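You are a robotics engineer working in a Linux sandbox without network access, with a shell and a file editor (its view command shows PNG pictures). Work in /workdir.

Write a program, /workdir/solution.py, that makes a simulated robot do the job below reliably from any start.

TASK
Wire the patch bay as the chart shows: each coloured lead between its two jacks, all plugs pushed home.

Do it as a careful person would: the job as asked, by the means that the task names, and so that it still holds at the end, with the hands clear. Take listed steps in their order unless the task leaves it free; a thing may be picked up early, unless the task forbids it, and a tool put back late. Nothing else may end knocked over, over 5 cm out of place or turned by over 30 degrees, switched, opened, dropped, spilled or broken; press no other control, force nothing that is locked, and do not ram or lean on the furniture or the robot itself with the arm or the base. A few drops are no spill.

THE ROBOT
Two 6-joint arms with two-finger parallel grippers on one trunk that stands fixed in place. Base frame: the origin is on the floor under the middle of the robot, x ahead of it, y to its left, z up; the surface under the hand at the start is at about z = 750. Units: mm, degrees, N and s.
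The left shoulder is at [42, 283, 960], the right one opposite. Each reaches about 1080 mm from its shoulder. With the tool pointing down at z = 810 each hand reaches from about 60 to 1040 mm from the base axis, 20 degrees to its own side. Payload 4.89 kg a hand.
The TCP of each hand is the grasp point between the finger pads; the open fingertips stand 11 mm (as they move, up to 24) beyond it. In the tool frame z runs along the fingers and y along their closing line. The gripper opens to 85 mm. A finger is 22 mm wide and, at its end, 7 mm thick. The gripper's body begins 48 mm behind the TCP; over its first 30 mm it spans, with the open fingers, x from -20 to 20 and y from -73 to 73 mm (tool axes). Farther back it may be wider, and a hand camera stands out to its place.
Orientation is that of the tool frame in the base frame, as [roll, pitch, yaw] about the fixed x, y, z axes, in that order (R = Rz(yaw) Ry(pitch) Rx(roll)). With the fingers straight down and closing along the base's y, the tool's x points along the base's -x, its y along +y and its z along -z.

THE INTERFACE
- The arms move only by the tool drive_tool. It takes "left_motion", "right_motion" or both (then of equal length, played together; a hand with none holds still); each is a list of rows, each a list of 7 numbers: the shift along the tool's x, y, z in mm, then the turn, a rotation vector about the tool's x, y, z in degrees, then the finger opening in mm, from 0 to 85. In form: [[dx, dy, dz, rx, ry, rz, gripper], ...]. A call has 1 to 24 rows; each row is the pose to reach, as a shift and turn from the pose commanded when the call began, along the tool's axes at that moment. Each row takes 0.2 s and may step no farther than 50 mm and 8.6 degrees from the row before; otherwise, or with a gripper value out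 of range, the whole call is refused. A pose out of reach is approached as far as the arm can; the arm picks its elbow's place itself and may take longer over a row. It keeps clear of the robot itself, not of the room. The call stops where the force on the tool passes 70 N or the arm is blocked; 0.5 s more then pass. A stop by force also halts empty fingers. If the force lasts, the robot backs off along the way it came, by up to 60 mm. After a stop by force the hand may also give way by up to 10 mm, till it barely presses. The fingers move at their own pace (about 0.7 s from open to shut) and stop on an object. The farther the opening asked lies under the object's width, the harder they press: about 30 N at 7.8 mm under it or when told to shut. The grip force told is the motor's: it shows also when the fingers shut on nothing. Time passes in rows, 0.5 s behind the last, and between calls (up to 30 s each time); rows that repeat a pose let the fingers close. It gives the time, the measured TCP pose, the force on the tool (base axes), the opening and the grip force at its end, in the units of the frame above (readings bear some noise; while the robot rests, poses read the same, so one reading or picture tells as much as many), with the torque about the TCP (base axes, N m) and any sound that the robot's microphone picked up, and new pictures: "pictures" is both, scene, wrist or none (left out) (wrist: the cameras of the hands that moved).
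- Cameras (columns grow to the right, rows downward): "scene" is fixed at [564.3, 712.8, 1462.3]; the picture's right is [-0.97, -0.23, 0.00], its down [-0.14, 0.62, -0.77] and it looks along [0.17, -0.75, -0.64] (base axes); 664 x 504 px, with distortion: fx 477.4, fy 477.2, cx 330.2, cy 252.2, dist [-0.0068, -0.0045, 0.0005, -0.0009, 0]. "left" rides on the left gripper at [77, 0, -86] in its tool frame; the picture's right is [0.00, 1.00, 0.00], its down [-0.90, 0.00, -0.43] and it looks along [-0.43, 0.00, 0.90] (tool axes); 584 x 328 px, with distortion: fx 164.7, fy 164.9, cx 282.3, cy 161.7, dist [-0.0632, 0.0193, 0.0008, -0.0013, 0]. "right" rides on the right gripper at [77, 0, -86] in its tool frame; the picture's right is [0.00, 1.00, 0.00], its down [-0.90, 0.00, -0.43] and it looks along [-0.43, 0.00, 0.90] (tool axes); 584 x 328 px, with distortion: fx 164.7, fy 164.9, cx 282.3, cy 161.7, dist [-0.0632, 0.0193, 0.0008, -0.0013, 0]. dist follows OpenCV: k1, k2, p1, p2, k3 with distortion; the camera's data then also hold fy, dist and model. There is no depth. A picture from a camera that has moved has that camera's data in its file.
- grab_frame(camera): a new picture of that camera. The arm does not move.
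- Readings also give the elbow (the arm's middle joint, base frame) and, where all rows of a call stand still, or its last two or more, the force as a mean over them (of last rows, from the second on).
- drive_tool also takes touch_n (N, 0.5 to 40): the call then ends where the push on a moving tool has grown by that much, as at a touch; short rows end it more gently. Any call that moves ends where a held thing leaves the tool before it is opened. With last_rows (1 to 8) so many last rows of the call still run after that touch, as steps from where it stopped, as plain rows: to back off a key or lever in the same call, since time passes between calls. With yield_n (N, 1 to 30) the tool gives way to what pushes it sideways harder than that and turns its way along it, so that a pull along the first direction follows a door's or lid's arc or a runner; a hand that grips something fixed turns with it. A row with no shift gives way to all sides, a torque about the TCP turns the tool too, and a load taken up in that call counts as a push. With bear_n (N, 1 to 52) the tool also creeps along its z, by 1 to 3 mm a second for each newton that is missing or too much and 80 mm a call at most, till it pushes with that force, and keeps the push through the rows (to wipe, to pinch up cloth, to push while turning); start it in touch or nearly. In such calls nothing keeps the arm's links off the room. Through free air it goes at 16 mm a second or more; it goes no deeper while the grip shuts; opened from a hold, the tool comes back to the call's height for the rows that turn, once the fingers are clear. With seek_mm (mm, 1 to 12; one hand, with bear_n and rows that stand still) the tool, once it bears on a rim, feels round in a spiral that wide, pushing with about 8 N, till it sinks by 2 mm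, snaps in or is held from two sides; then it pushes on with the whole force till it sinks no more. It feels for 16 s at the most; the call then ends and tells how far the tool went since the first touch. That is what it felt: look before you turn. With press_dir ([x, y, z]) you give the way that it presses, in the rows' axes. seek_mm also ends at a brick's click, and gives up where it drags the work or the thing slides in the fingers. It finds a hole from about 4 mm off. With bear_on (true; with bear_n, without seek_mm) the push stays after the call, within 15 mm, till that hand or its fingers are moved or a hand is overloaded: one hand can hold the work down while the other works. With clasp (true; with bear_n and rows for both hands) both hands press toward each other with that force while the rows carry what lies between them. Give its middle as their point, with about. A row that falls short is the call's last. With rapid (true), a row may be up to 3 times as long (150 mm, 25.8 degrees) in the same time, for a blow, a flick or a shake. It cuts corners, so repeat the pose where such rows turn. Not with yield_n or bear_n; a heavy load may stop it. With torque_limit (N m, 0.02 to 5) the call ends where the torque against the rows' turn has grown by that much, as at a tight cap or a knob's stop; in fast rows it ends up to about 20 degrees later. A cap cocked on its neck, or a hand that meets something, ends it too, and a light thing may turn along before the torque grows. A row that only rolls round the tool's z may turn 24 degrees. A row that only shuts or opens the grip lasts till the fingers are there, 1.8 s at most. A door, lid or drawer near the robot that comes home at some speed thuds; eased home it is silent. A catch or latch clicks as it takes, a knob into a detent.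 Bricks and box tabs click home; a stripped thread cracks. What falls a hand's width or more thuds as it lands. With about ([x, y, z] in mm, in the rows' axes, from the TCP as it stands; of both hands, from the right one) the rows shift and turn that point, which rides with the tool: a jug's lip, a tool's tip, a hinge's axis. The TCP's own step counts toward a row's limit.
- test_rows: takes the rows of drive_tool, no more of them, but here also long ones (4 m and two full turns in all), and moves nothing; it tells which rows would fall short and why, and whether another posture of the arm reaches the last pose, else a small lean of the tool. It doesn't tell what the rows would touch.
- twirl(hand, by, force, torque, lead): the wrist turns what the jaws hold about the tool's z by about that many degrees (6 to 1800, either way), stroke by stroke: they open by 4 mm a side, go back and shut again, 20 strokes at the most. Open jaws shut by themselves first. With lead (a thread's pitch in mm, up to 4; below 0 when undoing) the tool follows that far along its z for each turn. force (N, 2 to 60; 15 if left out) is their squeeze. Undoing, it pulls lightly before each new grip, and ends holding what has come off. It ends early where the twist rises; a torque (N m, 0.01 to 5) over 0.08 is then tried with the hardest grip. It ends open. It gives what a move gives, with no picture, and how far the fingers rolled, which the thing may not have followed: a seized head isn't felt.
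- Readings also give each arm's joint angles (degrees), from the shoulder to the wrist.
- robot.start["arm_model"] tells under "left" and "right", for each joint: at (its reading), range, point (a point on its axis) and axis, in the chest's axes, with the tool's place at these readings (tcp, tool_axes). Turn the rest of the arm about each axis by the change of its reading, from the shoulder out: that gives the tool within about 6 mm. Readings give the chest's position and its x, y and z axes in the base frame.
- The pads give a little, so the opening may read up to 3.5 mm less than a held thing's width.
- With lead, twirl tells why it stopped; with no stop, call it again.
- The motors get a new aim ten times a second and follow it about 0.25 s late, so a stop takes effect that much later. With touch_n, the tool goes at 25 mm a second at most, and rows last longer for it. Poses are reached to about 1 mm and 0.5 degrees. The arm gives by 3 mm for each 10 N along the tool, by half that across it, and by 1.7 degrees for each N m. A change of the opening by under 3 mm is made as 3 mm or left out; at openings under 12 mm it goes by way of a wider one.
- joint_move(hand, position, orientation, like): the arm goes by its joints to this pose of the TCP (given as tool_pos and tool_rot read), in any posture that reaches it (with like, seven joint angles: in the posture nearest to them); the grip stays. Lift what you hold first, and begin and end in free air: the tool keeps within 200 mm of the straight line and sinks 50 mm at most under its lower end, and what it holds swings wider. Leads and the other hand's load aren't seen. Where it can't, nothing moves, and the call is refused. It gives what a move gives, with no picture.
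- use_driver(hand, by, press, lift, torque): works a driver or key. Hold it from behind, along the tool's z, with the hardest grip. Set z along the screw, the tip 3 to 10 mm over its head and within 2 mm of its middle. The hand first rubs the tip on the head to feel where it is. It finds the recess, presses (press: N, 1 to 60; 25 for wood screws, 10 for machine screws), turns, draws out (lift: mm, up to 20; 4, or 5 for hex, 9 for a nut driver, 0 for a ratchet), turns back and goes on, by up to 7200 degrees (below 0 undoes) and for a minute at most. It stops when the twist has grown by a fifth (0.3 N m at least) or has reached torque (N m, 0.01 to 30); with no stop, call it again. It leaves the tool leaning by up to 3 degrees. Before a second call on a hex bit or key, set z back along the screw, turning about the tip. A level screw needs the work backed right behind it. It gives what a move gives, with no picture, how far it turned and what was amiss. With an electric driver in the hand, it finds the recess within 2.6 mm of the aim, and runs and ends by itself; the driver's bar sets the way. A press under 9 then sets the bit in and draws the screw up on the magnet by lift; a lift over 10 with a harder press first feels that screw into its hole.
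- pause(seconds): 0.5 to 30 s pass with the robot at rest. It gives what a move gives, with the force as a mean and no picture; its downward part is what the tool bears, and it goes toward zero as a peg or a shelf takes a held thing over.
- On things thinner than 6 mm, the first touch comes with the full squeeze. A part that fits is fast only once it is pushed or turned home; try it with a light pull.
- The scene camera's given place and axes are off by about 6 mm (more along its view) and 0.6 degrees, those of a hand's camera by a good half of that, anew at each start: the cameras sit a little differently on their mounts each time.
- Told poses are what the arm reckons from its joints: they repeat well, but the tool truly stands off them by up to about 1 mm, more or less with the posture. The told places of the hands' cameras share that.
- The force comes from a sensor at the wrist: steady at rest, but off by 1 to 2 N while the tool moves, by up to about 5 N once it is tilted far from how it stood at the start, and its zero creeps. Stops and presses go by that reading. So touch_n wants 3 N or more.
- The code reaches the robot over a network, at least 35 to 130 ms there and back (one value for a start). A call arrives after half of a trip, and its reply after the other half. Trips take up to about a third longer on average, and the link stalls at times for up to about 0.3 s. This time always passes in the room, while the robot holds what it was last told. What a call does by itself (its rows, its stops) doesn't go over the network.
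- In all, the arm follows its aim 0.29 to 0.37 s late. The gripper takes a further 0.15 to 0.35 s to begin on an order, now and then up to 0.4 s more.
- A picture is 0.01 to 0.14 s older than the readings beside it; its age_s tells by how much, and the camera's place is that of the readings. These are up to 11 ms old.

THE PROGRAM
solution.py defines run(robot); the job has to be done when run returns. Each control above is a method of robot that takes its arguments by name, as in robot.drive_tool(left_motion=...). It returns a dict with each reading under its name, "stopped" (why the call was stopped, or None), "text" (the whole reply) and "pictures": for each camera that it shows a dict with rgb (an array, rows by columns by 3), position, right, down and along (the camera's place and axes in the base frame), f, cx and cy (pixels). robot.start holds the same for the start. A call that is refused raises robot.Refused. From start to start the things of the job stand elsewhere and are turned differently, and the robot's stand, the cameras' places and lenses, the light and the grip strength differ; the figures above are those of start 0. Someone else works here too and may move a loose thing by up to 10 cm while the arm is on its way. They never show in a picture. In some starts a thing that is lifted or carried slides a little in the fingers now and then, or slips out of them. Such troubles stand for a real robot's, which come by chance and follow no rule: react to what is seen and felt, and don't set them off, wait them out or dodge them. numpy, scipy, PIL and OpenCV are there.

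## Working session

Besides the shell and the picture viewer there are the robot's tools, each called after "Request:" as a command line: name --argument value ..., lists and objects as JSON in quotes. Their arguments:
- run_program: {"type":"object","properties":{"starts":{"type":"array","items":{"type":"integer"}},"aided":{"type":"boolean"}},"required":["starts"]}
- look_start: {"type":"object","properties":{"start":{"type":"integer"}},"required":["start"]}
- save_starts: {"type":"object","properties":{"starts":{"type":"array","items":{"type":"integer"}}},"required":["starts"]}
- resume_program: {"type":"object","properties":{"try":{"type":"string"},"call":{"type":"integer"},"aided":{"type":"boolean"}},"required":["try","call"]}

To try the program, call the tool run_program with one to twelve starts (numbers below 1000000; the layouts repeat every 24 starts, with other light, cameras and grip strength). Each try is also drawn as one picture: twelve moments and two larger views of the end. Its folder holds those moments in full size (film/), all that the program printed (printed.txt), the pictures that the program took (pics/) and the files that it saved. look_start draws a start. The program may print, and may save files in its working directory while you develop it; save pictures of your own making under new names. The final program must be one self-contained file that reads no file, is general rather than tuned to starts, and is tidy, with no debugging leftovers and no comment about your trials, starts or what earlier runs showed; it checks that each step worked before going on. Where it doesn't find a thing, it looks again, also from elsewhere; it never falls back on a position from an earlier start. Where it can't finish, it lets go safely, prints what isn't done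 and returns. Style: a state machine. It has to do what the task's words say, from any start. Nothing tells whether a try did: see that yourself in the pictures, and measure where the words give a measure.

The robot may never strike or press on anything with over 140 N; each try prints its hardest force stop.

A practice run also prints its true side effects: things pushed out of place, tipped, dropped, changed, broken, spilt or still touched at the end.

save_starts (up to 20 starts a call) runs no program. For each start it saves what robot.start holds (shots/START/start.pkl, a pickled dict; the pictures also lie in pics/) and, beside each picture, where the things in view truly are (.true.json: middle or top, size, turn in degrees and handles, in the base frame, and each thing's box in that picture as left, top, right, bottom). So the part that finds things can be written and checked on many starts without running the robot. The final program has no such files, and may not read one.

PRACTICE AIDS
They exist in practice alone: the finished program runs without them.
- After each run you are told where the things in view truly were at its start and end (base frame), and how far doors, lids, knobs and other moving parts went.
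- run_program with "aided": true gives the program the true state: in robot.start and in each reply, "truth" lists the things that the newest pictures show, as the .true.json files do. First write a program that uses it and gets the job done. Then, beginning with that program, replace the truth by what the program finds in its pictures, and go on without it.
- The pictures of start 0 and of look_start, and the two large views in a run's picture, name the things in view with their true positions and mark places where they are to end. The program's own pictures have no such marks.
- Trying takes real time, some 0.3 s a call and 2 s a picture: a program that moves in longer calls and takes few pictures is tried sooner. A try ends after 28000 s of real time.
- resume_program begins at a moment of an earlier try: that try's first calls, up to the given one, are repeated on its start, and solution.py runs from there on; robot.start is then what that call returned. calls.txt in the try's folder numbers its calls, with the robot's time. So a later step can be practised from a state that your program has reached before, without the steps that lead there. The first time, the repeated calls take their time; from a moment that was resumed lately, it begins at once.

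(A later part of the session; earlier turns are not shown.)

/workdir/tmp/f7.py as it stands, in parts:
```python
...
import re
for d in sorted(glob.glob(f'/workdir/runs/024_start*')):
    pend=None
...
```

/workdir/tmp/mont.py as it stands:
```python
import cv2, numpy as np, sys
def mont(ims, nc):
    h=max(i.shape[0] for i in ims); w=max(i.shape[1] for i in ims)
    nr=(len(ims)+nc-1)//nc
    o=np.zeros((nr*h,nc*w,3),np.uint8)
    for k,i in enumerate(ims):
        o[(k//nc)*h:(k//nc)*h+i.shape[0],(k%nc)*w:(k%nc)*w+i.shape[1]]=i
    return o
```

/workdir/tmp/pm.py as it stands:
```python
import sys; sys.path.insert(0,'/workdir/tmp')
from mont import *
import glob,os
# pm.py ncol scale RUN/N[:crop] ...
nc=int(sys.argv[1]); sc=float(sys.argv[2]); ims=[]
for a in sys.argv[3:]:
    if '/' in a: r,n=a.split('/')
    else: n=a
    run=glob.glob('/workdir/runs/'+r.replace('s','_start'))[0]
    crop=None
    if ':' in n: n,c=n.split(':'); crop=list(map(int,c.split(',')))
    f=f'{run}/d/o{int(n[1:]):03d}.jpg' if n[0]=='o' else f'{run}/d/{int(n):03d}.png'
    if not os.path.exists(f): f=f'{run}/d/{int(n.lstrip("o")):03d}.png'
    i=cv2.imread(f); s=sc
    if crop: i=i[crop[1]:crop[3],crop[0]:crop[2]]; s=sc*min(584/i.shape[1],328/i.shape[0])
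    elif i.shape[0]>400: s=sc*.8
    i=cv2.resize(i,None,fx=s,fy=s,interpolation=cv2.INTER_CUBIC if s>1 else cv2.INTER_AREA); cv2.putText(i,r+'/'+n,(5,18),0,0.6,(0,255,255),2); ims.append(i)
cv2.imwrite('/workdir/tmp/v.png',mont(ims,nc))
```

```bash
cd /workdir && cat dev.py | head -70; cat tmp/f4.py; grep -nE "hanging|   side|   bay " runs/024_start63/log.txt | head -24
```

```text
import glob,sys,pickle,json,time
def note(*a): print(*a)
for f in sorted(glob.glob('/workdir/parts/*.py')): exec(compile(open(f).read(),f,'exec'))
sys.path.insert(0,'/workdir/tmp')
from mont import mont
np.set_printoptions(suppress=True,linewidth=160,legacy="1.25")
def start_views(s):
    st=pickle.load(open(f'/workdir/shots/{s}/start.pkl','rb'))
    return st,[View(Camera(n,st['pictures'][n]),st['pictures'][n],None if n=='scene' else 85) for n in ('scene','left','right')]
def ld(run,n): return pickle.load(open(glob.glob(f'/workdir/runs/{run}*')[0]+f'/{n}.pkl','rb'))
def bgr(v): return np.ascontiguousarray((np.clip(v.rgb,0,1)*255).astype(np.uint8)[...,::-1])
class Fake:
    def __init__(s,st): s.start=st
def put(arm,p,R):
    arm.read({arm.name+'_tool_pos':p,arm.name+'_tool_rot':Rotation.from_matrix(R).as_euler('xyz',degrees=True),arm.name+'_ft_force':[0,0,0],arm.name+'_gripper_width':28})
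def fake_space(s):
    st,vs=start_views(s); T=Table(vs); V=vs[0]; arms=[Arm(Fake(st),n) for n in ('left','right')]; sp=Space(arms,T)
    sp.chart=search_chart(V,T.point(T.front+400,(T.left+T.right)/2),360,bearing(T.axes[:,0])-90+np.arange(-40,41,2.))[0]
    sp.bay=search_bay([V],T.point(T.front+280,(T.left+T.right)/2),300,bearing(T.axes[:,0])-90+np.arange(-35,36,1.),{})[0]
    sp.mark(V)
    for a in arms: put(a,*sp.rest_pose(a))
    return sp,V,sp.chart.read(V)
def draw(v,leads={},plugs=(),scale=1.0):
    im=cv2.resize(bgr(v),None,fx=scale,fy=scale,interpolation=cv2.INTER_CUBIC)
    def px(p): return tuple(np.clip((v.project(p)+.5)*scale-.5,-5000,5000).round().astype(int).tolist())
    ps=list(plugs)
    for c,l in leads.items():
        for b in l.cord: cv2.circle(im,px(b[:3]),1,(255,0,255),-1)
        ps+=l.plugs
    for p in ps:
        cv2.line(im,px(p.at(-16.)),px(p.at(16.)),(255,255,0),1); cv2.circle(im,px(p.at(TIP)),2,(0,255,255),1)
    return im
def cmp_plug(p,truth):
    if not truth: return None
    c,a=min(truth,key=lambda q:np.linalg.norm(q[0]-p.centre)); d=p.centre-c; al=d@a
    return f'along {al:.1f} off {(d-al*a).round(1)} ang {angle_between(a,p.axis):.1f} score {p.score:.2f}'
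def rundir(run): return (glob.glob(f'/workdir/runs/{run}')+sorted(glob.glob(f'/workdir/runs/{run}*')))[0]
def dd(run,n):
    r=rundir(run); d=pickle.load(open(f'{r}/d/{n:03d}.pkl','rb')); d['rgb']=cv2.imread(f'{r}/d/{n:03d}.png')[...,::-1].copy(); return d
def restore(run,n):
    """space with the state at picture n"""
    d=dd(run,n); s=int(rundir(run).split('start')[-1].split('_')[0])
    st=pickle.load(open(f'/workdir/shots/{s%24}/start.pkl','rb'))
    T=Table.__new__(Table); vars(T).update(d['table'])
    arms=[Arm(Fake(st),k) for k in ('left','right')]; sp=Space(arms,T)
    sp.bay=Bay(*d['bay']); sp.chart=Chart(*d['chart']); sp.seated=d['seated']; sp.loose={c:Plug(*v) for c,v in d['loose'].items()}
    sp.sags={c:Sag(*v) for c,v in d.get('sags',{}).items()}
    sp.lying={c:Lead(cord,[Plug(*p) for p in ps]) for c,(cord,ps) in d['lying'].items()}
    for _ in range(2):
        for a in arms: put(a,*sp.rest_pose(a)); a.stand_by()
    for a in arms: put(a,*d['arms'][a.name][:2]); a.width=d['arms'][a.name][2]
    return sp
def rview(run,n,sp=None):
    d=dd(run,n); cam=Camera(d['cam'],d); cam.mount=d['mount']; cam.gain=d['gain']; cam.mat_share=2.; cam.mat_level=d['mat_level']
    v=View(cam,d,None if d['cam']=='scene' else d['arms'][d['cam']][2]); v.truth=d['truth']; v.n=n; v.d=d
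    if sp:
        keep=[(a.p,a.R,a.width) for a in sp.arms]
        for a in sp.arms: put(a,*d['arms'][a.name][:2])
        sp.mark(v,next((a for a in sp.arms if a.name==d['cam']),None))
        for a,k in zip(sp.arms,keep): put(a,*k[:2]); a.width=k[2]
    return v
W={'red': [(0, 0), (1, 1)], 'blue': [(0, 1), (1, 0)], 'yellow': [(0, 2), (1, 3)], 'green': [(0, 3), (1, 5)], 'white': [(0, 4), (1, 4)], 'purple': [(0, 6), (1, 7)], 'orange': [(0, 7), (1, 6)]}
BGR={'red':(0,0,255),'blue':(255,80,0),'yellow':(0,230,230),'green':(0,180,0),'white':(255,255,255),'purple':(200,0,160),'orange':(0,130,255)}
def topmap(sp,extra=(),sc=1.0):
    T=sp.table; im=np.full((int(760*sc),int(1400*sc),3),60,np.uint8)
    def px(p): q=np.asarray(p)@T.axes; return int((T.left+30-q[1])*sc),int((T.front+680-q[0])*sc)
    cv2.rectangle(im,px(T.point(T.front,T.left)),px(T.point(T.back,T.right)),(90,110,90),-1)
    for b in sp.fixtures():
        for p in b.rim(4.): cv2.circle(im,px(p),1,(0,0,0),-1)
    for j in JACKS: cv2.circle(im,px(sp.bay.jack(j)),int(6*sc),BGR.get(sp.seated.get(j),(150,150,150)),-1 if j in sp.seated else 1)
from dev import *
import re
rows=[]
for run in sys.argv[1:]:
    for d in sorted(glob.glob(f'/workdir/runs/{run}_start*')):
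        st=None; hist=collections.defaultdict(list)
        for l in open(d+'/log.txt'):
            m=re.match(r'\[ *([\d.]+) c(\d+) p(\d+)\] +(.*)',l)
            if not m: continue
            t=m[4]
            if t.startswith('STATE'):
                prev=st; st=t.split()[1:]
                if st[0]=='bring_first': src=prev[0][:4]
            if t.startswith('grasp '): v=t.split(); hist[v[1]].append(''.join(v[3:6] if v[3]=='plug' else v[3:4]+v[5:7])[:7])
            if t.startswith('side') and st[1] not in ('purple','orange'):
                n=int(m[3]); out=[]
                P=pickle.load(open(f'{d}/d/{n:03d}.pkl','rb')); p,R,_=P['arms'][P['cam']]; lean=bearing(-R[:,2]); Fr=frame(UP,heading(lean)); A=None
                for k in range(n,n+5):
                    try: Q=pickle.load(open(f'{d}/d/{k:03d}.pkl','rb'))
                    except Exception: break
                    ps=true_plugs(Q['truth'],st[1])
                    if len(ps)<2: out.append('   -'); continue
                    if k<n+3 and Q['cam']!='scene':
                        p,R,_=Q['arms'][Q['cam']]; ps.sort(key=lambda q:np.linalg.norm(q[0]-p)); Fr=frame(UP,heading(bearing(-R[:,2])))
                    else: ps.sort(key=lambda q:q[0][2])
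                    (a,aa),(b,ba)=ps; r=(b-a)@Fr; tip=(b+46*ba-a)@Fr
                    s=f'{bearing(r):4.0f} {np.hypot(*r[:2]):2.0f} {r[2]:4.0f} tip {bearing(tip):4.0f} {np.hypot(*tip[:2]):2.0f}'
                    if k==n: s=f'A {(-aa@Fr)[0]*57:3.0f} {(-aa@Fr)[1]*57:3.0f} | '+s; drop=-r[2]
                    out.append(s)
                rows.append((st[1],d.split('/')[-1].replace('_start','s'),n,src,t.split()[1],' | '.join(out[:4]),'+'.join(hist[st[1]])))
for r in sorted(rows): print('%-6s %s %3d %s est %4s %s %s'%r)
69:[ 144.8 c55 p22]    hanging [-42.  23. -56.] [0.2] 1.03 TRUE along 2.0 off [-2.7  6.4 -0.9] ang 1.8
70:[ 144.8 c55 p22]    side -108 3.6 (0, 0) 5.0
72:[ 149.0 c58 p23]    bay 3 [-0.8 -0.2  0. ] 0.02
75:[ 154.2 c61 p24]    bay 5 [-0.4  0.3  0. ] -0.0
108:[ 222.6 c101 p27]    bay 12 [1.  0.2 0. ] -0.06
111:[ 226.8 c103 p28]    bay 16 [ 0.3 -0.   0. ] -0.04
116:[ 229.9 c105 p29]    bay 20 [ 0.  -0.1  0. ] 0.01
132:[ 282.7 c123 p33]    bay 7 [-0.3 -0.   0. ] 0.05
135:[ 285.7 c125 p34]    bay 12 [0.1 0.1 0. ] -0.0
140:[ 293.2 c128 p35]    bay 14 [ 0.3 -0.1  0. ] -0.03
179:[ 416.5 c168 p46]    hanging [-45.  -6. -56.] [0.2] 0.98 TRUE along 0.2 off [-1.   1.7 -0.3] ang 4.2
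180:[ 416.5 c168 p46]    side -77 3.4 (0, 1) -10.0
182:[ 421.5 c171 p47]    bay 4 [-1.8  0.4  0. ] -0.09
185:[ 426.8 c174 p48]    bay 2 [-0.6 -0.1  0. ] -0.42
218:[ 488.1 c211 p51]    bay 9 [ 1.6 -0.2  0. ] 0.65
221:[ 492.0 c213 p52]    bay 16 [ 0.2 -0.3  0. ] -0.01
226:[ 495.4 c215 p53]    bay 26 [-0.1  0.1  0. ] 0.04
238:[ 506.5 c219 p55]    bay 6 [0.  0.1 0. ] 0.09
241:[ 509.0 c221 p56]    bay 10 [-0.1  0.   0. ] -0.02
246:[ 512.0 c223 p57]    bay 14 [ 0.2 -0.2  0. ] -0.04
257:[ 530.1 c231 p59]    bay 4 [ 0.  -0.1  0. ] -0.08
317:[ 705.8 c304 p71]    hanging [-44.  23. -74.] [0.] 1.0 TRUE along -10.2 off [  0.3 -16.8   2.7] ang 10.0
318:[ 705.8 c304 p71]    side -98 0.7 (0, 2) -20.0
320:[ 710.4 c307 p72]    bay 5 [-0.9  0.4  0. ] -0.16
```

```bash
cd /workdir && python3 tmp/pm.py 3 1.1 024s63/22 23 24 46 47 48 71 72 73
```

```text
(no output)
```

View /workdir/tmp/v.png

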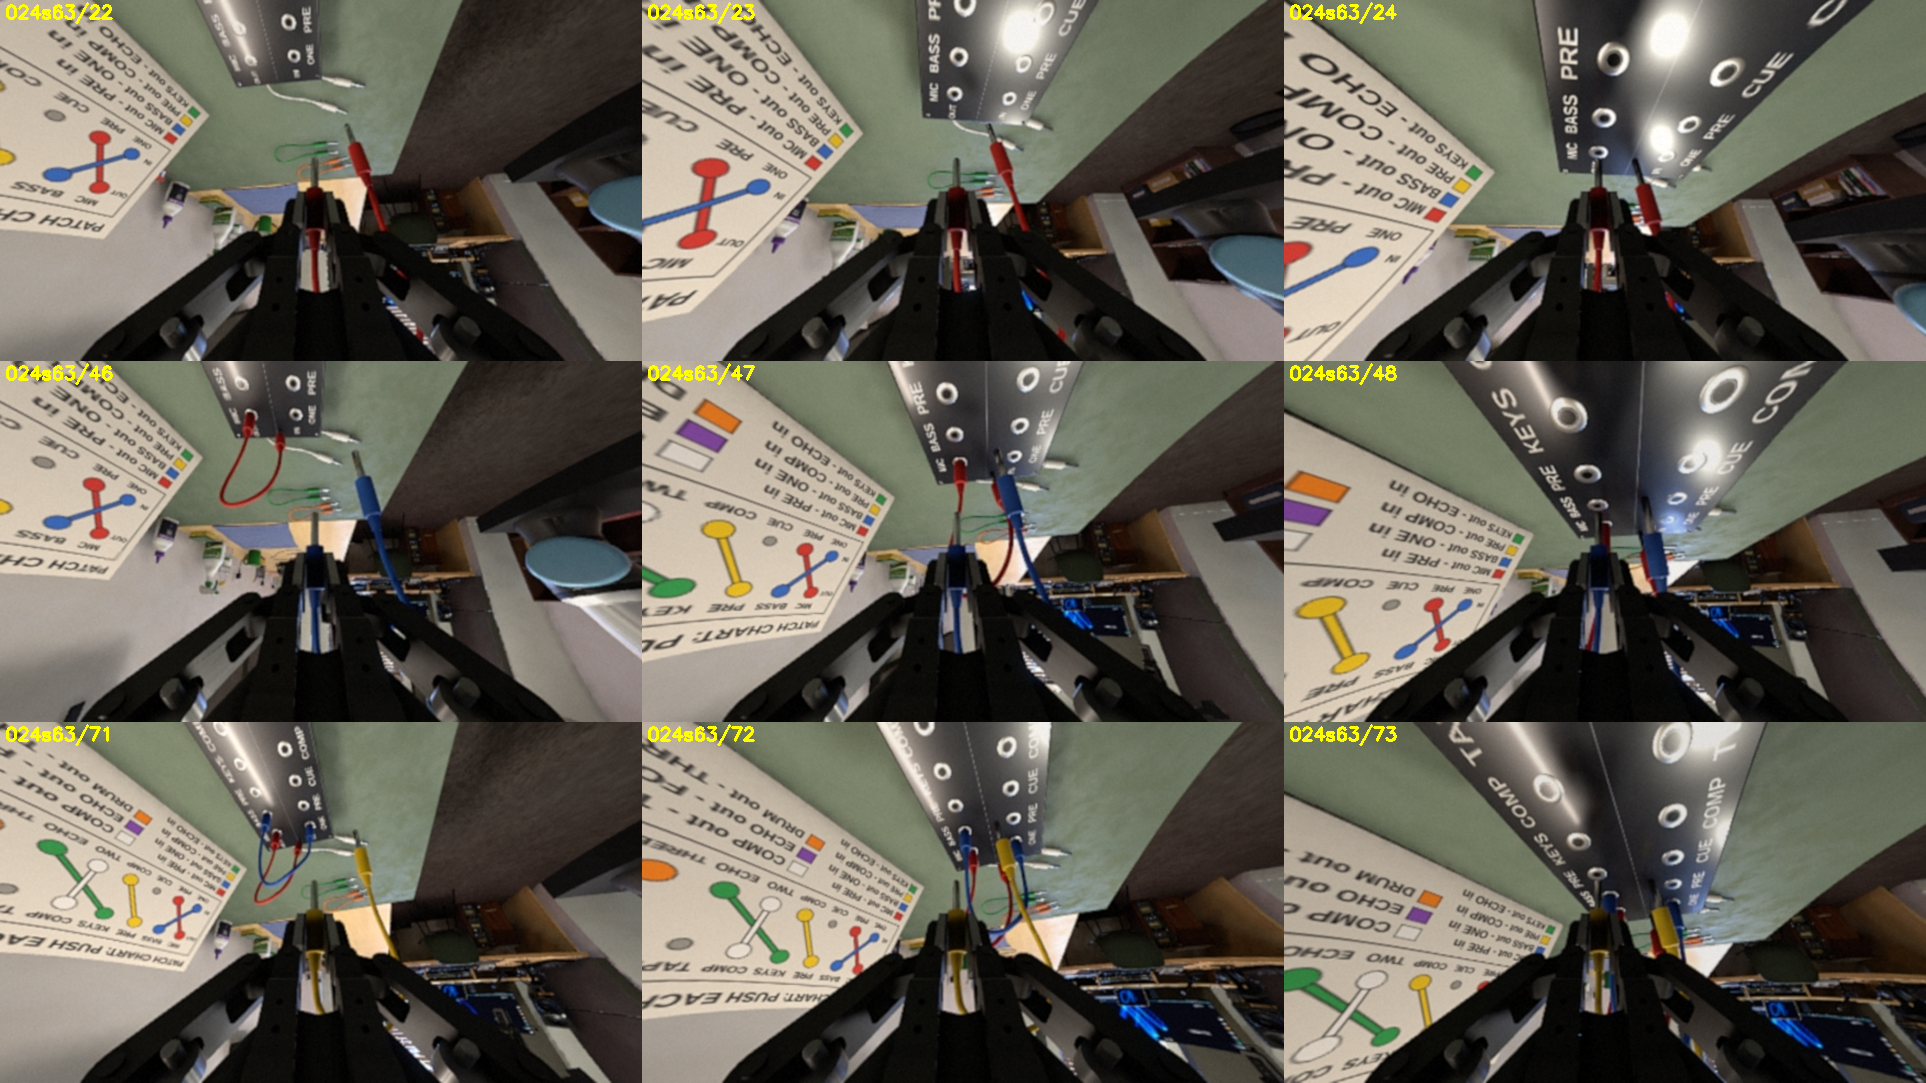

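```bash
cd /workdir && ./py tmp/f4.py 024 | cut -c1-200 | awk '{ $4=""; $5=""; print }' | grep -E "^(blue|yellow|green)" | cut -c1-175
```

```text
blue 024s58 40   -113 A -1 -1 | -119 63 -103 tip -111 57 | -115 62 -108 tip -105 57 | -122 72 -16 tip -99 58 | 91 125 38 tip 91 125 cord42F
blue 024s59 46   -93 A -1 -2 | -102 54 -75 tip -96 46 | 21 91 -207 tip 29 91 | 113 53 0 tip 147 79 | 113 53 0 tip 147 79 cord32F
blue 024s59 53   -85 A -0 -1 | -88 55 -82 tip -82 47 | -87 56 -84 tip -81 48 | -92 57 -12 tip -81 44 | -100 60 24 tip -86 39 cord32F
blue 024s63 46   -77 A -0 -1 | -76 44 -54 tip -70 36 | -75 43 -54 tip -69 36 | -81 43 -8 tip -75 32 | -90 48 26 tip -83 29 cord32F
blue 024s65 46   -116 A -1 -1 | -128 65 -117 tip -119 60 | -130 63 -122 tip -121 59 | -130 70 -13 tip -121 55 | -121 78 19 tip -111 56 cord42F
blue 024s67 46   -121 A -1 -1 | -125 64 -112 tip -116 59 | -130 71 -115 tip -122 66 | -130 78 -15 tip -115 61 | -135 79 17 tip -115 56 cord42F
blue 024s68 46   -94 A -0 -1 | -91 50 -66 tip -85 42 | -91 51 -68 tip -85 43 | -96 52 -10 tip -90 43 | -105 54 27 tip -98 38 cord42F
blue 024s69 46   -83 A -1 -1 | -101 57 -78 tip -94 49 | -105 52 -83 tip -98 44 | -109 58 -10 tip -101 46 | -114 60 25 tip -103 42 cord55F
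blue 024s74 46   -118 A -2 -1 | -121 47 -59 tip -117 39 | -113 51 -60 tip -108 43 | -118 49 -9 tip -113 39 | -127 49 26 tip -121 32 cord42F
blue 024s74 55   -88 A 0 0 | -71 49 -60 tip -67 41 | -76 46 -60 tip -73 39 | -75 50 -8 tip -71 40 | -83 49 27 tip -78 32 cord42F
blue 024s75 49   -91 A -0 -1 | -80 44 -54 tip -75 37 | -81 45 -54 tip -76 38 | -82 43 -8 tip -74 33 | -96 45 26 tip -87 27 cord55F
blue 024s77 46   -122 A -1 -1 | -117 59 -97 tip -109 52 | -116 60 -101 tip -108 54 | -118 65 -13 tip -105 50 | -122 66 24 tip -107 47 cord42F
blue 024s77 55   -66 A 0 -1 | -71 59 -105 tip -62 53 | -72 57 -106 tip -63 51 | -79 64 -13 tip -63 50 | -87 68 19 tip -65 46 cord42F
blue 024s78 51   -101 A -0 -1 | -105 53 -72 tip -104 45 | -104 53 -76 tip -104 44 | -103 56 -10 tip -103 48 | -103 59 29 tip -103 49 cord58T+plug70F
blue 024s79 54   -110 A 0 0 | -106 54 -71 tip -106 46 | -106 55 -74 tip -106 46 | -105 53 -11 tip -105 45 | -104 57 29 tip -104 46 cord58T
green 024s58 104   -101 A 0 0 | -79 48 -59 tip -74 40 | -79 47 -59 tip -72 39 | -83 47 -7 tip -76 37 | -94 48 25 tip -81 28 plug70F
green 024s59 127   -101 A -0 -1 | -81 47 -57 tip -75 39 | -81 46 -57 tip -75 38 | -85 45 -8 tip -78 35 | -98 47 25 tip -89 27 plug72T
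green 024s63 99   -98 A -0 -1 | -76 46 -57 tip -70 38 | -76 46 -57 tip -70 39 | -83 42 -7 tip -74 31 | -93 46 25 tip -83 26 plug70F
green 024s65 84   -98 A -0 -1 | -78 45 -56 tip -71 37 | -79 46 -56 tip -74 38 | -84 46 -8 tip -78 36 | -94 49 26 tip -86 30 plug70F
green 024s67 99   -101 A -0 -1 | -80 46 -57 tip -74 38 | -79 45 -57 tip -73 37 | -86 44 -9 tip -80 34 | -94 46 25 tip -84 27 plug70F
green 024s68 84   -94 A -0 -1 | -80 48 -58 tip -75 41 | -81 49 -59 tip -77 42 | -85 44 -10 tip -78 35 | -97 47 26 tip -88 28 plug72T
green 024s69 95   -96 A -0 -1 | -80 47 -57 tip -74 40 | -81 47 -56 tip -76 40 | -85 43 -11 tip -78 33 | -96 45 25 tip -87 26 plug70F
green 024s74 103   -101 A 0 0 | -108 58 -98 tip -100 51 | -114 61 -103 tip -108 55 | -116 64 -13 tip -101 50 | 116 81 6 tip 116 81 cord72T
green 024s74 112   -111 A -1 -1 | -105 52 -115 tip -94 46 | -116 63 -116 tip -111 58 | -117 65 -16 tip -94 48 | 101 59 6 tip 101 59 cord72T
green 024s74 121   -72 A 0 0 | -91 53 -116 tip -80 47 | -88 51 -116 tip -76 46 | -95 61 -14 tip -78 46 | 102 56 6 tip 102 56 cord72T
green 024s74 130   -54 A 0 0 | -93 48 -133 tip -81 44 | -82 52 -126 tip -69 47 | -84 66 -16 tip -65 48 | 168 84 9 tip 168 84 cord72T
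green 024s75 88   -87 A -0 -1 | -74 43 -55 tip -67 35 | -74 46 -56 tip -68 39 | -78 42 -9 tip -70 31 | -90 46 26 tip -81 26
green 024s77 133   -98 A -0 -1 | -77 44 -55 tip -70 35 | -78 45 -58 tip -71 36 | -82 44 -9 tip -75 34 | -93 48 26 tip -84 29 plug72T
green 024s78 100   -105 A -0 -1 | -83 46 -58 tip -78 39 | -82 46 -58 tip -77 39 | -87 45 -10 tip -81 35 | -98 48 26 tip -90 29 plug70F
green 024s79 124   -101 A -0 -1 | -81 47 -59 tip -75 39 | -83 48 -59 tip -78 41 | -87 44 -10 tip -80 34 | -97 46 26 tip -88 28 plug58T
yellow 024s58 72   -100 A -1 -1 | -103 52 -71 tip -96 44 | -103 53 -74 tip -96 45 | -109 51 -9 tip -99 38 | -117 55 24 tip -102 33 cord58T
yellow 024s59 82   -89 A -1 -1 | -103 53 -73 tip -97 44 | -102 56 -77 tip -96 47 | -108 54 -12 tip -100 41 | -118 58 24 tip -108 36 cord58T
yellow 024s59 91   -58 A 0 0 | -78 54 -86 tip -72 45 | -73 52 -87 tip -66 43 | -77 55 -11 tip -67 41 | -85 60 22 tip -71 36 cord58T
yellow 024s59 100   -62 A -0 -1 | -72 54 -89 tip -66 46 | -74 55 -90 tip -68 47 | -78 59 -11 tip -68 44 | -87 63 22 tip -73 38 cord58T
yellow 024s59 109   -55 A 0 -1 | -65 54 -91 tip -58 45 | -56 50 -91 tip -47 42 | -62 56 -11 tip -53 39 | -70 61 22 tip -59 36 cord58T
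yellow 024s63 71   -98 A -0 -1 | -112 59 -86 tip -108 51 | -103 55 -88 tip -98 47 | -104 59 -9 tip -100 48 | -109 61 27 tip -104 46 cord42F
yellow 024s65 66   -103 A -1 -8 | -101 44 -52 tip -98 35 | -105 45 -53 tip -102 35 | -109 42 -7 tip -108 30 | -104 44 29 tip -101 33
yellow 024s67 75   -85 A -0 -1 | -88 48 -62 tip -84 40 | -90 45 -61 tip -86 37 | -92 49 -8 tip -86 38 | -100 52 25 tip -93 32 cord42F
yellow 024s68 66   -110 A -0 -1 | -108 63 -80 tip -107 57 | -108 59 -88 tip -108 52 | -105 60 -11 tip -104 49 | -108 62 29 tip -108 50
yellow 024s69 71   -86 A -1 -2 | -92 46 -58 tip -86 38 | -93 48 -58 tip -88 40 | -96 47 -10 tip -90 36 | -105 51 25 tip -96 31 cord58T
yellow 024s74 85   -105 A -0 -1 | -105 53 -66 tip -104 46 | -108 55 -67 tip -107 48 | -105 50 -11 tip -104 43 | -104 51 29 tip -103 42
yellow 024s75 69   -82 A -0 -1 | -73 44 -54 tip -67 37 | -76 45 -54 tip -70 38 | -79 42 -8 tip -72 32 | -91 45 25 tip -81 26
yellow 024s77 89   -113 A -0 -1 | -134 66 -119 tip -124 63 | -125 46 -124 tip -110 44 | -127 52 -15 tip -117 29 | -129 63 16 tip -120 30 cord58T+plug70F
yellow 024s77 105   -80 A 0 0 | -128 60 -126 tip -115 57 | -105 43 -100 tip -82 37 | -105 54 -13 tip -93 35 | -106 63 21 tip -93 37 cord58T+plug70F
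yellow 024s77 115   -87 A 0 -1 | -97 60 -127 tip -83 57 | -93 60 -126 tip -79 57 | -69 68 -22 tip -40 57 | 135 69 7 tip 135 69 cord58T+plug70F
yellow 024s78 76   -53 A -0 -2 | -74 43 -53 tip -68 35 | -73 43 -53 tip -67 35 | -80 44 -8 tip -74 34 | -88 48 26 tip -79 30 cord42F
yellow 024s79 79   -89 A 0 0 | -97 54 -74 tip -90 47 | -103 50 -79 tip -96 42 | -104 54 -13 tip -94 42 | -114 58 22 tip -98 36 cord58T+plug70F
yellow 024s79 88   -78 A 0 0 | -75 55 -87 tip -67 47 | -77 57 -89 tip -71 49 | -84 58 -11 tip -71 43 | -94 62 20 tip -75 36 cord58T+plug70F
yellow 024s79 97   -66 A 0 0 | -76 53 -90 tip -68 46 | -74 54 -92 tip -66 46 | -86 59 -12 tip -76 44 | -92 64 21 tip -77 41 cord58T+plug70F
yellow 024s79 106   -70 A 0 0 | -76 54 -92 tip -68 47 | -78 54 -92 tip -71 47 | -86 57 -12 tip -72 41 | -93 63 20 tip -72 38 cord58T+plug70F
```

```bash
cd /workdir && cat tmp/f7.py | head -40; sed -i "s/runs\/024_start\*/runs\/02[14]_start*/" tmp/f7.py; ./py tmp/f7.py | cut -c1-150 | sort -k6,6 | head -70
```

```text
from dev import *
import re
for d in sorted(glob.glob(f'/workdir/runs/024_start*')):
    pend=None
    for l in open(d+'/log.txt'):
        m=re.match(r'\[ *([\d.]+) c(\d+) p(\d+)\] +(.*)',l)
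        if not m: continue
        if m[4].startswith('grasp ') and 'cord' in m[4] and m[4].split()[1] not in ('purple','orange'):
            n=int(m[3]); col=m[4].split()[1]; out=[]
            for k in (n,n+2,n+3,n+4):
                Q=pickle.load(open(f'{d}/d/{k:03d}.pkl','rb')); ts=[t for t in Q['truth'] if t['name']==col+' plug']
                ps=true_plugs(Q['truth'],col)
                if len(ps)==2:
                    (a,aa),(b,ba)=ps
                    s=f'gap {np.linalg.norm(a-b):3.0f} al {(a-b)@aa:4.0f} ang {angle_between(aa,ba):3.0f}'
                    if k==n+2:
                        p,R,_=Q['arms'][Q['cam']]; Fr=frame(UP,np.cross(R[:,1],UP)); s+=f' mid {(((a+b)/2-p)@Fr).round()} d {((a-b)@Fr).round()}'
                    out.append(s)
                else: out.append('-')
            print(d[-2:],m[4][6:32],' | '.join(out[:3]))
35 blue right cord 219 42 Fal gap  40 al   -1 ang   1 | gap  93 al   18 ang   4 mid [ -23.   -3. -133.] d [93. -9. -6.] | gap 127 al   44 ang  50
39 blue right cord 211 42 Fal gap  39 al    2 ang   4 | gap  76 al   35 ang  16 mid [ -49.   -9. -134.] d [ 69. -11. -30.] | gap  91 al   14 ang  33
39 yellow right cord 215 42 F gap  41 al   -3 ang   1 | gap  59 al   13 ang   6 mid [ -26.  -10. -151.] d [ 58.  -6. -10.] | gap  78 al    6 ang  15
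41 blue right cord 212 42 Fal gap  40 al   -1 ang   0 | gap  95 al   29 ang  12 mid [ -35.   -9. -131.] d [ 92.  -8. -21.] | gap 117 al   28 ang  44
45 blue right cord 213 42 Fal gap  40 al   -0 ang   0 | gap  81 al   46 ang  18 mid [ -55.   -2. -131.] d [ 69. -13. -41.] | gap  65 al    3 ang  10
35 yellow right cord 213 55 F gap  40 al   -0 ang   0 | gap  84 al   48 ang  16 mid [ -50.   -8. -135.] d [ 73. -11. -41.] | gap  97 al   18 ang  30
41 yellow right cord 224 58 T gap  40 al   -1 ang   1 | gap  88 al   64 ang  20 mid [  58.    4. -132.] d [-68.  11. -55.] | gap  36 al    1 ang   5Traceback (most recent call last):
  File "/workdir/tmp/f7.py", line 17, in <module>
    p,R,_=Q['arms'][Q['cam']]; Fr=frame(UP,np.cross(R[:,1],UP)); s+=f' mid {(((a+b)/2-p)@Fr).round()} d {((a-b)@Fr).round()}'
          ~~~~~~~~~^^^^^^^^^^
KeyError: 'scene'
```

```bash
cd /workdir && sed -i "s/if k==n+2:/if k==n+2 and Q['cam']!='scene':/; s/runs\/02\[14\]_start/runs\/0[12][1489]_start/" tmp/f7.py; ./py tmp/f7.py 2>&1 | sed 's/  */ /g' | sort -k5,5n | awk '{print}' | sed -E 's/gap [0-9]+ al -?[0-9]+ ang [0-9]+ \|//; s/right|left|cord//g' | cut -c1-120
```

```text
30 blue   208 58 Tru  gap 61 al -9 ang 5 mid [ -7. 3. -148.] d [-58. 1. 17.] | gap 83 al 1 ang 15
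34 blue   208 42 Fal  gap 105 al 40 ang 14 mid [ -38. 1. -128.] d [ 98. -14. -34.] | gap 117 al 31 ang 43
54 blue   208 58 Tru  gap 55 al -6 ang 3 mid [ -7. 10. -150.] d [-54. -1. 14.] | gap 79 al -8 ang 10
t5 blue   208 32 Fal  gap 88 al 32 ang 18 mid [ -43. -4. -130.] d [ 82. -11. -29.] | gap 103 al 18 ang 42
40 yellow   209 58 T  gap 80 al 47 ang 16 mid [ 55. 10. -136.] d [-68. 15. -39.] | gap 75 al -11 ang 170
58 yellow   209 58 T  gap 81 al 38 ang 16 mid [ 43. 9. -136.] d [-73. 9. -32.] | gap 81 al 9 ang 34
59 yellow   209 58 T  gap 87 al 28 ang 13 mid [ 34. -8. -138.] d [-80. 19. -26.] | gap 106 al 23 ang 50
74 green   209 72 Tru  gap 102 al 22 ang 6 mid [ 17. -2. -138.] d [-101. 11. -11.] | gap 133 al 44 ang 60
19 blue   210 42 Fal  gap 98 al 34 ang 19 mid [ -41. -5. -128.] d [ 92. -11. -31.] | gap 115 al 31 ang 44
24 blue   210 58 Tru  gap 48 al -12 ang 1 mid [ -19. 6. -156.] d [-43. -14. 18.] | gap 56 al -0 ang 5
39 blue   210 42 Fal  gap 81 al 26 ang 14 mid [ -39. -8. -135.] d [ 78. -7. -21.] | gap 116 al 33 ang 53
59 blue   210 32 Fal  gap 71 al 23 ang 12 mid [ -39. 5. -135.] d [ 65. -17. -22.] | gap 99 al 18 ang 42
63 yellow   210 42 F  gap 61 al 15 ang 4 mid [ -27. 4. -150.] d [ 59. -7. -12.] | gap 80 al 8 ang 15
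37 yellow   211 42 F  gap 48 al -1 ang 3 mid [ -8. -4. -152.] d [48. 1. 4.] | gap 62 al -7 ang 10
39 blue   211 42 Fal  gap 76 al 35 ang 16 mid [ -49. -9. -134.] d [ 69. -11. -30.] | gap 91 al 14 ang 33
45 blue   211 42 Fal  gap 81 al 24 ang 16 mid [ -39. -8. -135.] d [ 79. -7. -19.] | gap 107 al 25 ang 46
53 blue   211 32 Fal  gap 74 al 34 ang 17 mid [ -49. 2. -134.] d [ 65. -14. -33.] | gap 73 al 4 ang 26
79 yellow   211 58 T  gap 71 al 10 ang 5 mid [ 15. -6. -146.] d [-70. 12. -5.] | gap 102 al 23 ang 47
22 blue   212 42 Fal  gap 82 al 49 ang 15 mid [ -55. -8. -132.] d [ 69. -14. -41.] | gap 59 al 3 ang 8
41 blue   212 42 Fal  gap 95 al 29 ang 12 mid [ -35. -9. -131.] d [ 92. -8. -21.] | gap 117 al 28 ang 44
42 yellow   212 58 T  gap 86 al 46 ang 19 mid [ 48. 9. -135.] d [-75. 9. -40.] | gap 78 al 11 ang 17
50 green   212 90 Fal  gap 100 al 20 ang 6 mid [ 11. -2. -135.] d [-99. 12. -8.] | gap 133 al 51 ang 62
55 blue   212 55 Fal  gap 49 al -5 ang 2 mid [ 5. -2. -155.] d [48. 2. 9.] | gap 78 al 6 ang 16
77 blue   212 42 Fal  gap 87 al 25 ang 8 mid [ -25. -9. -132.] d [ 86. -8. -16.] | gap 111 al 30 ang 47
t7 blue   212 55 Fal  gap 57 al -14 ang 4 mid [ 13. -4. -151.] d [52. -4. 23.] | gap 114 al 106 ang 97
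20 blue   213 42 Fal  gap 83 al 46 ang 19 mid [ -54. -9. -134.] d [ 71. -13. -40.] | gap 95 al 15 ang 28
35 yellow   213 55 F  gap 84 al 48 ang 16 mid [ -50. -8. -135.] d [ 73. -11. -41.] | gap 97 al 18 ang 30
45 blue   213 42 Fal  gap 81 al 46 ang 18 mid [ -55. -2. -131.] d [ 69. -13. -41.] | gap 65 al 3 ang 10
58 blue   213 42 Fal  gap 102 al 29 ang 4 mid [ -24. 3. -129.] d [ 99. -17. -17.] | gap 125 al 40 ang 47
67 yellow   213 42 F  gap 76 al 46 ang 15 mid [ -54. 4. -136.] d [ 64. -12. -40.] | gap 77 al 8 ang 17
39 yellow   214 42 F  gap 55 al 14 ang 5 mid [ -29. 0. -151.] d [ 54. -6. -12.] | gap 72 al 4 ang 13
79 blue   214 58 Tru  gap 53 al -16 ang 3 mid [ -15. 7. -151.] d [-47. 1. 25.] | gap 80 al 7 ang 20
39 yellow   215 42 F  gap 59 al 13 ang 6 mid [ -26. -10. -151.] d [ 58. -6. -10.] | gap 78 al 6 ang 15
t1 green   215 70 Fal  gap 86 al 56 ang 20 mid [ 44. 4. -133.] d [-70. 9. -49.] | gap 81 al 12 ang 22
35 blue   216 42 Fal  gap 99 al 29 ang 11 mid [ -32. -4. -130.] d [ 96. -11. -21.] | gap 116 al 33 ang 43
69 blue   216 55 Fal  gap 89 al 29 ang 17 mid [ -39. 5. -135.] d [ 83. -16. -28.] | gap 106 al 25 ang 48
41 yellow   217 72 T  gap 92 al 38 ang 18 mid [ 39. 3. -135.] d [-84. 12. -34.] | gap 95 al 15 ang 30
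67 blue   217 42 Fal  gap 105 al 28 ang 9 mid [ -31. 1. -127.] d [103. -12. -19.] | gap 140 al 58 ang 56
78 blue   217 58 Tru  gap 60 al -11 ang 5 mid [ -12. 11. -148.] d [-55. -1. 23.] | gap 81 al 0 ang 18
45 yellow   218 72 Tr  gap 37 al 1 ang 3 | gap 37 al 1 ang 3
54 yellow   218 58 T  gap 80 al 46 ang 16 mid [ 51. 10. -136.] d [-69. 12. -38.] | gap 71 al 6 ang 36
19 yellow   219 58 T  gap 84 al 54 ang 17 mid [ 53. 11. -135.] d [-69. 15. -46.] | gap 43 al -1 ang 4
35 blue   219 42 Fal  gap 93 al 18 ang 4 mid [ -23. -3. -133.] d [93. -9. -6.] | gap 127 al 44 ang 50
35 yellow   219 42 F  gap 84 al 56 ang 17 mid [ -59. -11. -131.] d [ 68. -15. -47.] | gap 36 al -1 ang 8
37 blue   219 58 Tru  gap 87 al 35 ang 17 mid [ 39. 3. -137.] d [-81. 13. -30.] | gap 89 al 16 ang 37
65 blue   219 42 Fal  gap 105 al 27 ang 11 mid [ -30. -9. -129.] d [104. -3. -16.] | gap 137 al 51 ang 54
68 blue   219 42 Fal  gap 79 al 54 ang 15 mid [ -60. -8. -132.] d [ 63. -18. -43.] | gap 61 al -1 ang 9
69 yellow   219 58 T  gap 80 al 54 ang 14 mid [ 55. 12. -134.] d [-65. 17. -44.] | gap 61 al 8 ang 7
t4 blue   219 42 Fal  gap 85 al 56 ang 17 mid [ -56. -9. -131.] d [ 68. -17. -48.] | gap 60 al 9 ang 3
38 blue   220 58 Tru  gap 83 al 55 ang 19 mid [ 56. 6. -134.] d [-67. 12. -47.] | gap 55 al 3 ang 5
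24 yellow   221 42 F  gap 85 al 50 ang 21 mid [ -54. -1. -135.] d [ 70. -5. -47.] | gap 92 al 17 ang 41
34 yellow   221 58 T  gap 83 al 58 ang 18 mid [ 58. 4. -134.] d [-65. 13. -50.] | gap 56 al 5 ang 6
55 yellow   223 55 F  gap 95 al 40 ang 20 mid [ -41. -4. -134.] d [ 87. -9. -36.] | gap 127 al 42 ang 61
77 yellow   223 58 T  gap 104 al 12 ang 8 mid [ 6. 6. -134.] d [-103. 3. 17.] | gap 169 al 136 ang 93
t7 yellow   223 58 T  gap 71 al -33 ang 5 mid [ -25. 6. -148.] d [-53. -1. 48.] | gap 68 al 1 ang 28
41 yellow   224 58 T  gap 88 al 64 ang 20 mid [ 58. 4. -132.] d [-68. 11. -55.] | gap 36 al 1 ang 5
45 yellow   224 58 Tr  gap 86 al 60 ang 16 mid [ 58. 6. -132.] d [-68. 14. -51.] | gap 89 al -22 ang 48
51 blue   225 55 Fals  gap 93 al -6 ang 14 mid [ 6. 3. -138.] d [87. -8. 32.] | gap 100 al 23 ang 45
52 blue   225 42 Fal  gap 87 al 62 ang 20 mid [ -61. -8. -128.] d [ 67. -15. -53.] | gap 41 al -1 ang 4
63 blue   225 32 Fal  gap 79 al 56 ang 14 mid [ -61. -10. -130.] d [ 62. -15. -46.] | gap 38 al 6 ang 9
74 blue   225 42 Fal  gap 89 al 60 ang 21 mid [ -56. -8. -130.] d [ 70. -14. -53.] | gap 86 al 25 ang 72
12 blue   226 58 Tru  gap 86 al 61 ang 19 mid [ 60. 5. -134.] d [-67. 14. -52.] | gap 63 al -5 ang 136
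30 yellow   226 55 F  gap 81 al 54 ang 16 mid [ -53. -9. -134.] d [ 66. -10. -46.] | gap 55 al 6 ang 5
41 blue   226 42 Fal  gap 88 al -1 ang 3 mid [ -6. -7. -137.] d [86. -4. 18.] | gap 117 al 38 ang 52
42 blue   226 58 Tru  gap 86 al 60 ang 18 mid [ 54. 7. -133.] d [-68. 13. -51.] | gap 46 al -0 ang 0
t2 blue   226 42 Fal  gap 86 al 61 ang 19 mid [ -58. -6. -132.] d [ 66. -14. -53.] | gap 82 al 21 ang 66
38 yellow   227 58 T  gap 88 al 62 ang 19 mid [ 57. 7. -132.] d [-68. 15. -53.] | gap 122 al 38 ang 102
50 blue   227 32 Fal  gap 102 al 64 ang 16 mid [ -48. 7. -131.] d [ 84. 12. -56.] | gap 112 al 43 ang 60
t2 green   227 58 Tru  gap 90 al 53 ang 18 mid [ 49. 5. -134.] d [-76. 7. -47.] | gap 109 al 29 ang 44
48 blue   228 55 Fal  gap 79 al 55 ang 10 mid [ -48. -8. -144.] d [ 60. -20. -47.] | gap 42 al 3 ang 7
33 yellow   229 58 T  gap 94 al 66 ang 21 mid [ 54. 5. -130.] d [-74. 8. -58.] | gap 40 al -2 ang 3
40 blue   229 58 Tru  gap 92 al 70 ang 20 mid [ 59. 8. -130.] d [-69. 14. -59.] | gap 35 al -0 ang 5
45 yellow   229 58 Tr  gap 87 al 60 ang 18 mid [ 56. 4. -132.] d [-68. 12. -53.] | gap 95 al -25 ang 19
48 yellow   229 55 F  gap 86 al -27 ang 10 mid [ 19. -5. -145.] d [68. 1. 52.] | gap 121 al 43 ang 62
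23 blue   230 55 Fal  gap 93 al 69 ang 22 mid [ -58. -4. -131.] d [ 71. -8. -60.] | gap 83 al 24 ang 47
22 yellow   231 42 F  gap 82 al 56 ang 18 mid [ -57. -2. -133.] d [ 64. -3. -50.] | gap 44 al -3 ang 0
23 yellow   231 55 F  gap 94 al 69 ang 22 mid [ -56. -5. -131.] d [ 72. -5. -61.] | gap 82 al 21 ang 30
12 yellow   233 58 T  gap 101 al 74 ang 24 mid [ 56. 6. -130.] d [-76. 6. -66.] | gap 45 al 1 ang 1
52 yellow   235 58 T  gap 100 al 75 ang 23 mid [ 55. 9. -129.] d [-76. 11. -65.] | gap 46 al 4 ang 2
75 blue   236 55 Fals  gap 90 al -38 ang 15 mid [ 25. 3. -142.] d [62. -3. 65.] | gap 38 al -4 ang 1
33 blue   237 58 Tru  gap 103 al 77 ang 24 mid [ 55. 10. -126.] d [-78. 6. -67.] | gap 33 al -4 ang 6
49 green   237 72 Tru  gap 102 al -41 ang 18 mid [ -33. -2. -141.] d [-66. -2. 78.] | gap 102 al 28 ang 47
t7 yellow   238 42 F  gap 85 al 59 ang 18 mid [ -53. -1. -135.] d [ 68. -8. -50.] | gap 67 al 10 ang 35
t4 yellow   239 55 F  gap 95 al 71 ang 22 mid [ -52. -4. -129.] d [ 71. 4. -64.] | gap 94 al 33 ang 73
78 yellow   240 42 F  gap 101 al 76 ang 24 mid [ -55. -7. -126.] d [ 76. -0. -67.] | gap 33 al -1 ang 6
t8 yellow   240 72 T  gap 103 al -28 ang 23 mid [ 41. 9. -136.] d [ 74. -16. 71.] | gap 39 al 10 ang 7
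t1 yellow   243 90 F  gap 110 al 77 ang 25 mid [ 43. 2. -125.] d [-84. -5. -70.] | gap 28 al -4 ang 10
49 yellow   245 72 T  gap 115 al 85 ang 26 mid [ 47. 6. -125.] d [-87. -1. -76.] | gap 35 al -2 ang 4
t5 yellow   274 55 F  gap 154 al -10 ang 43 mid [ -34. -2. -125.] d [-79. -9. 132.] | gap 186 al 114 ang 89
45 yellow   320 58 Tr  gap 40 al -0 ang 0 | gap 40 al -0 ang 0
```

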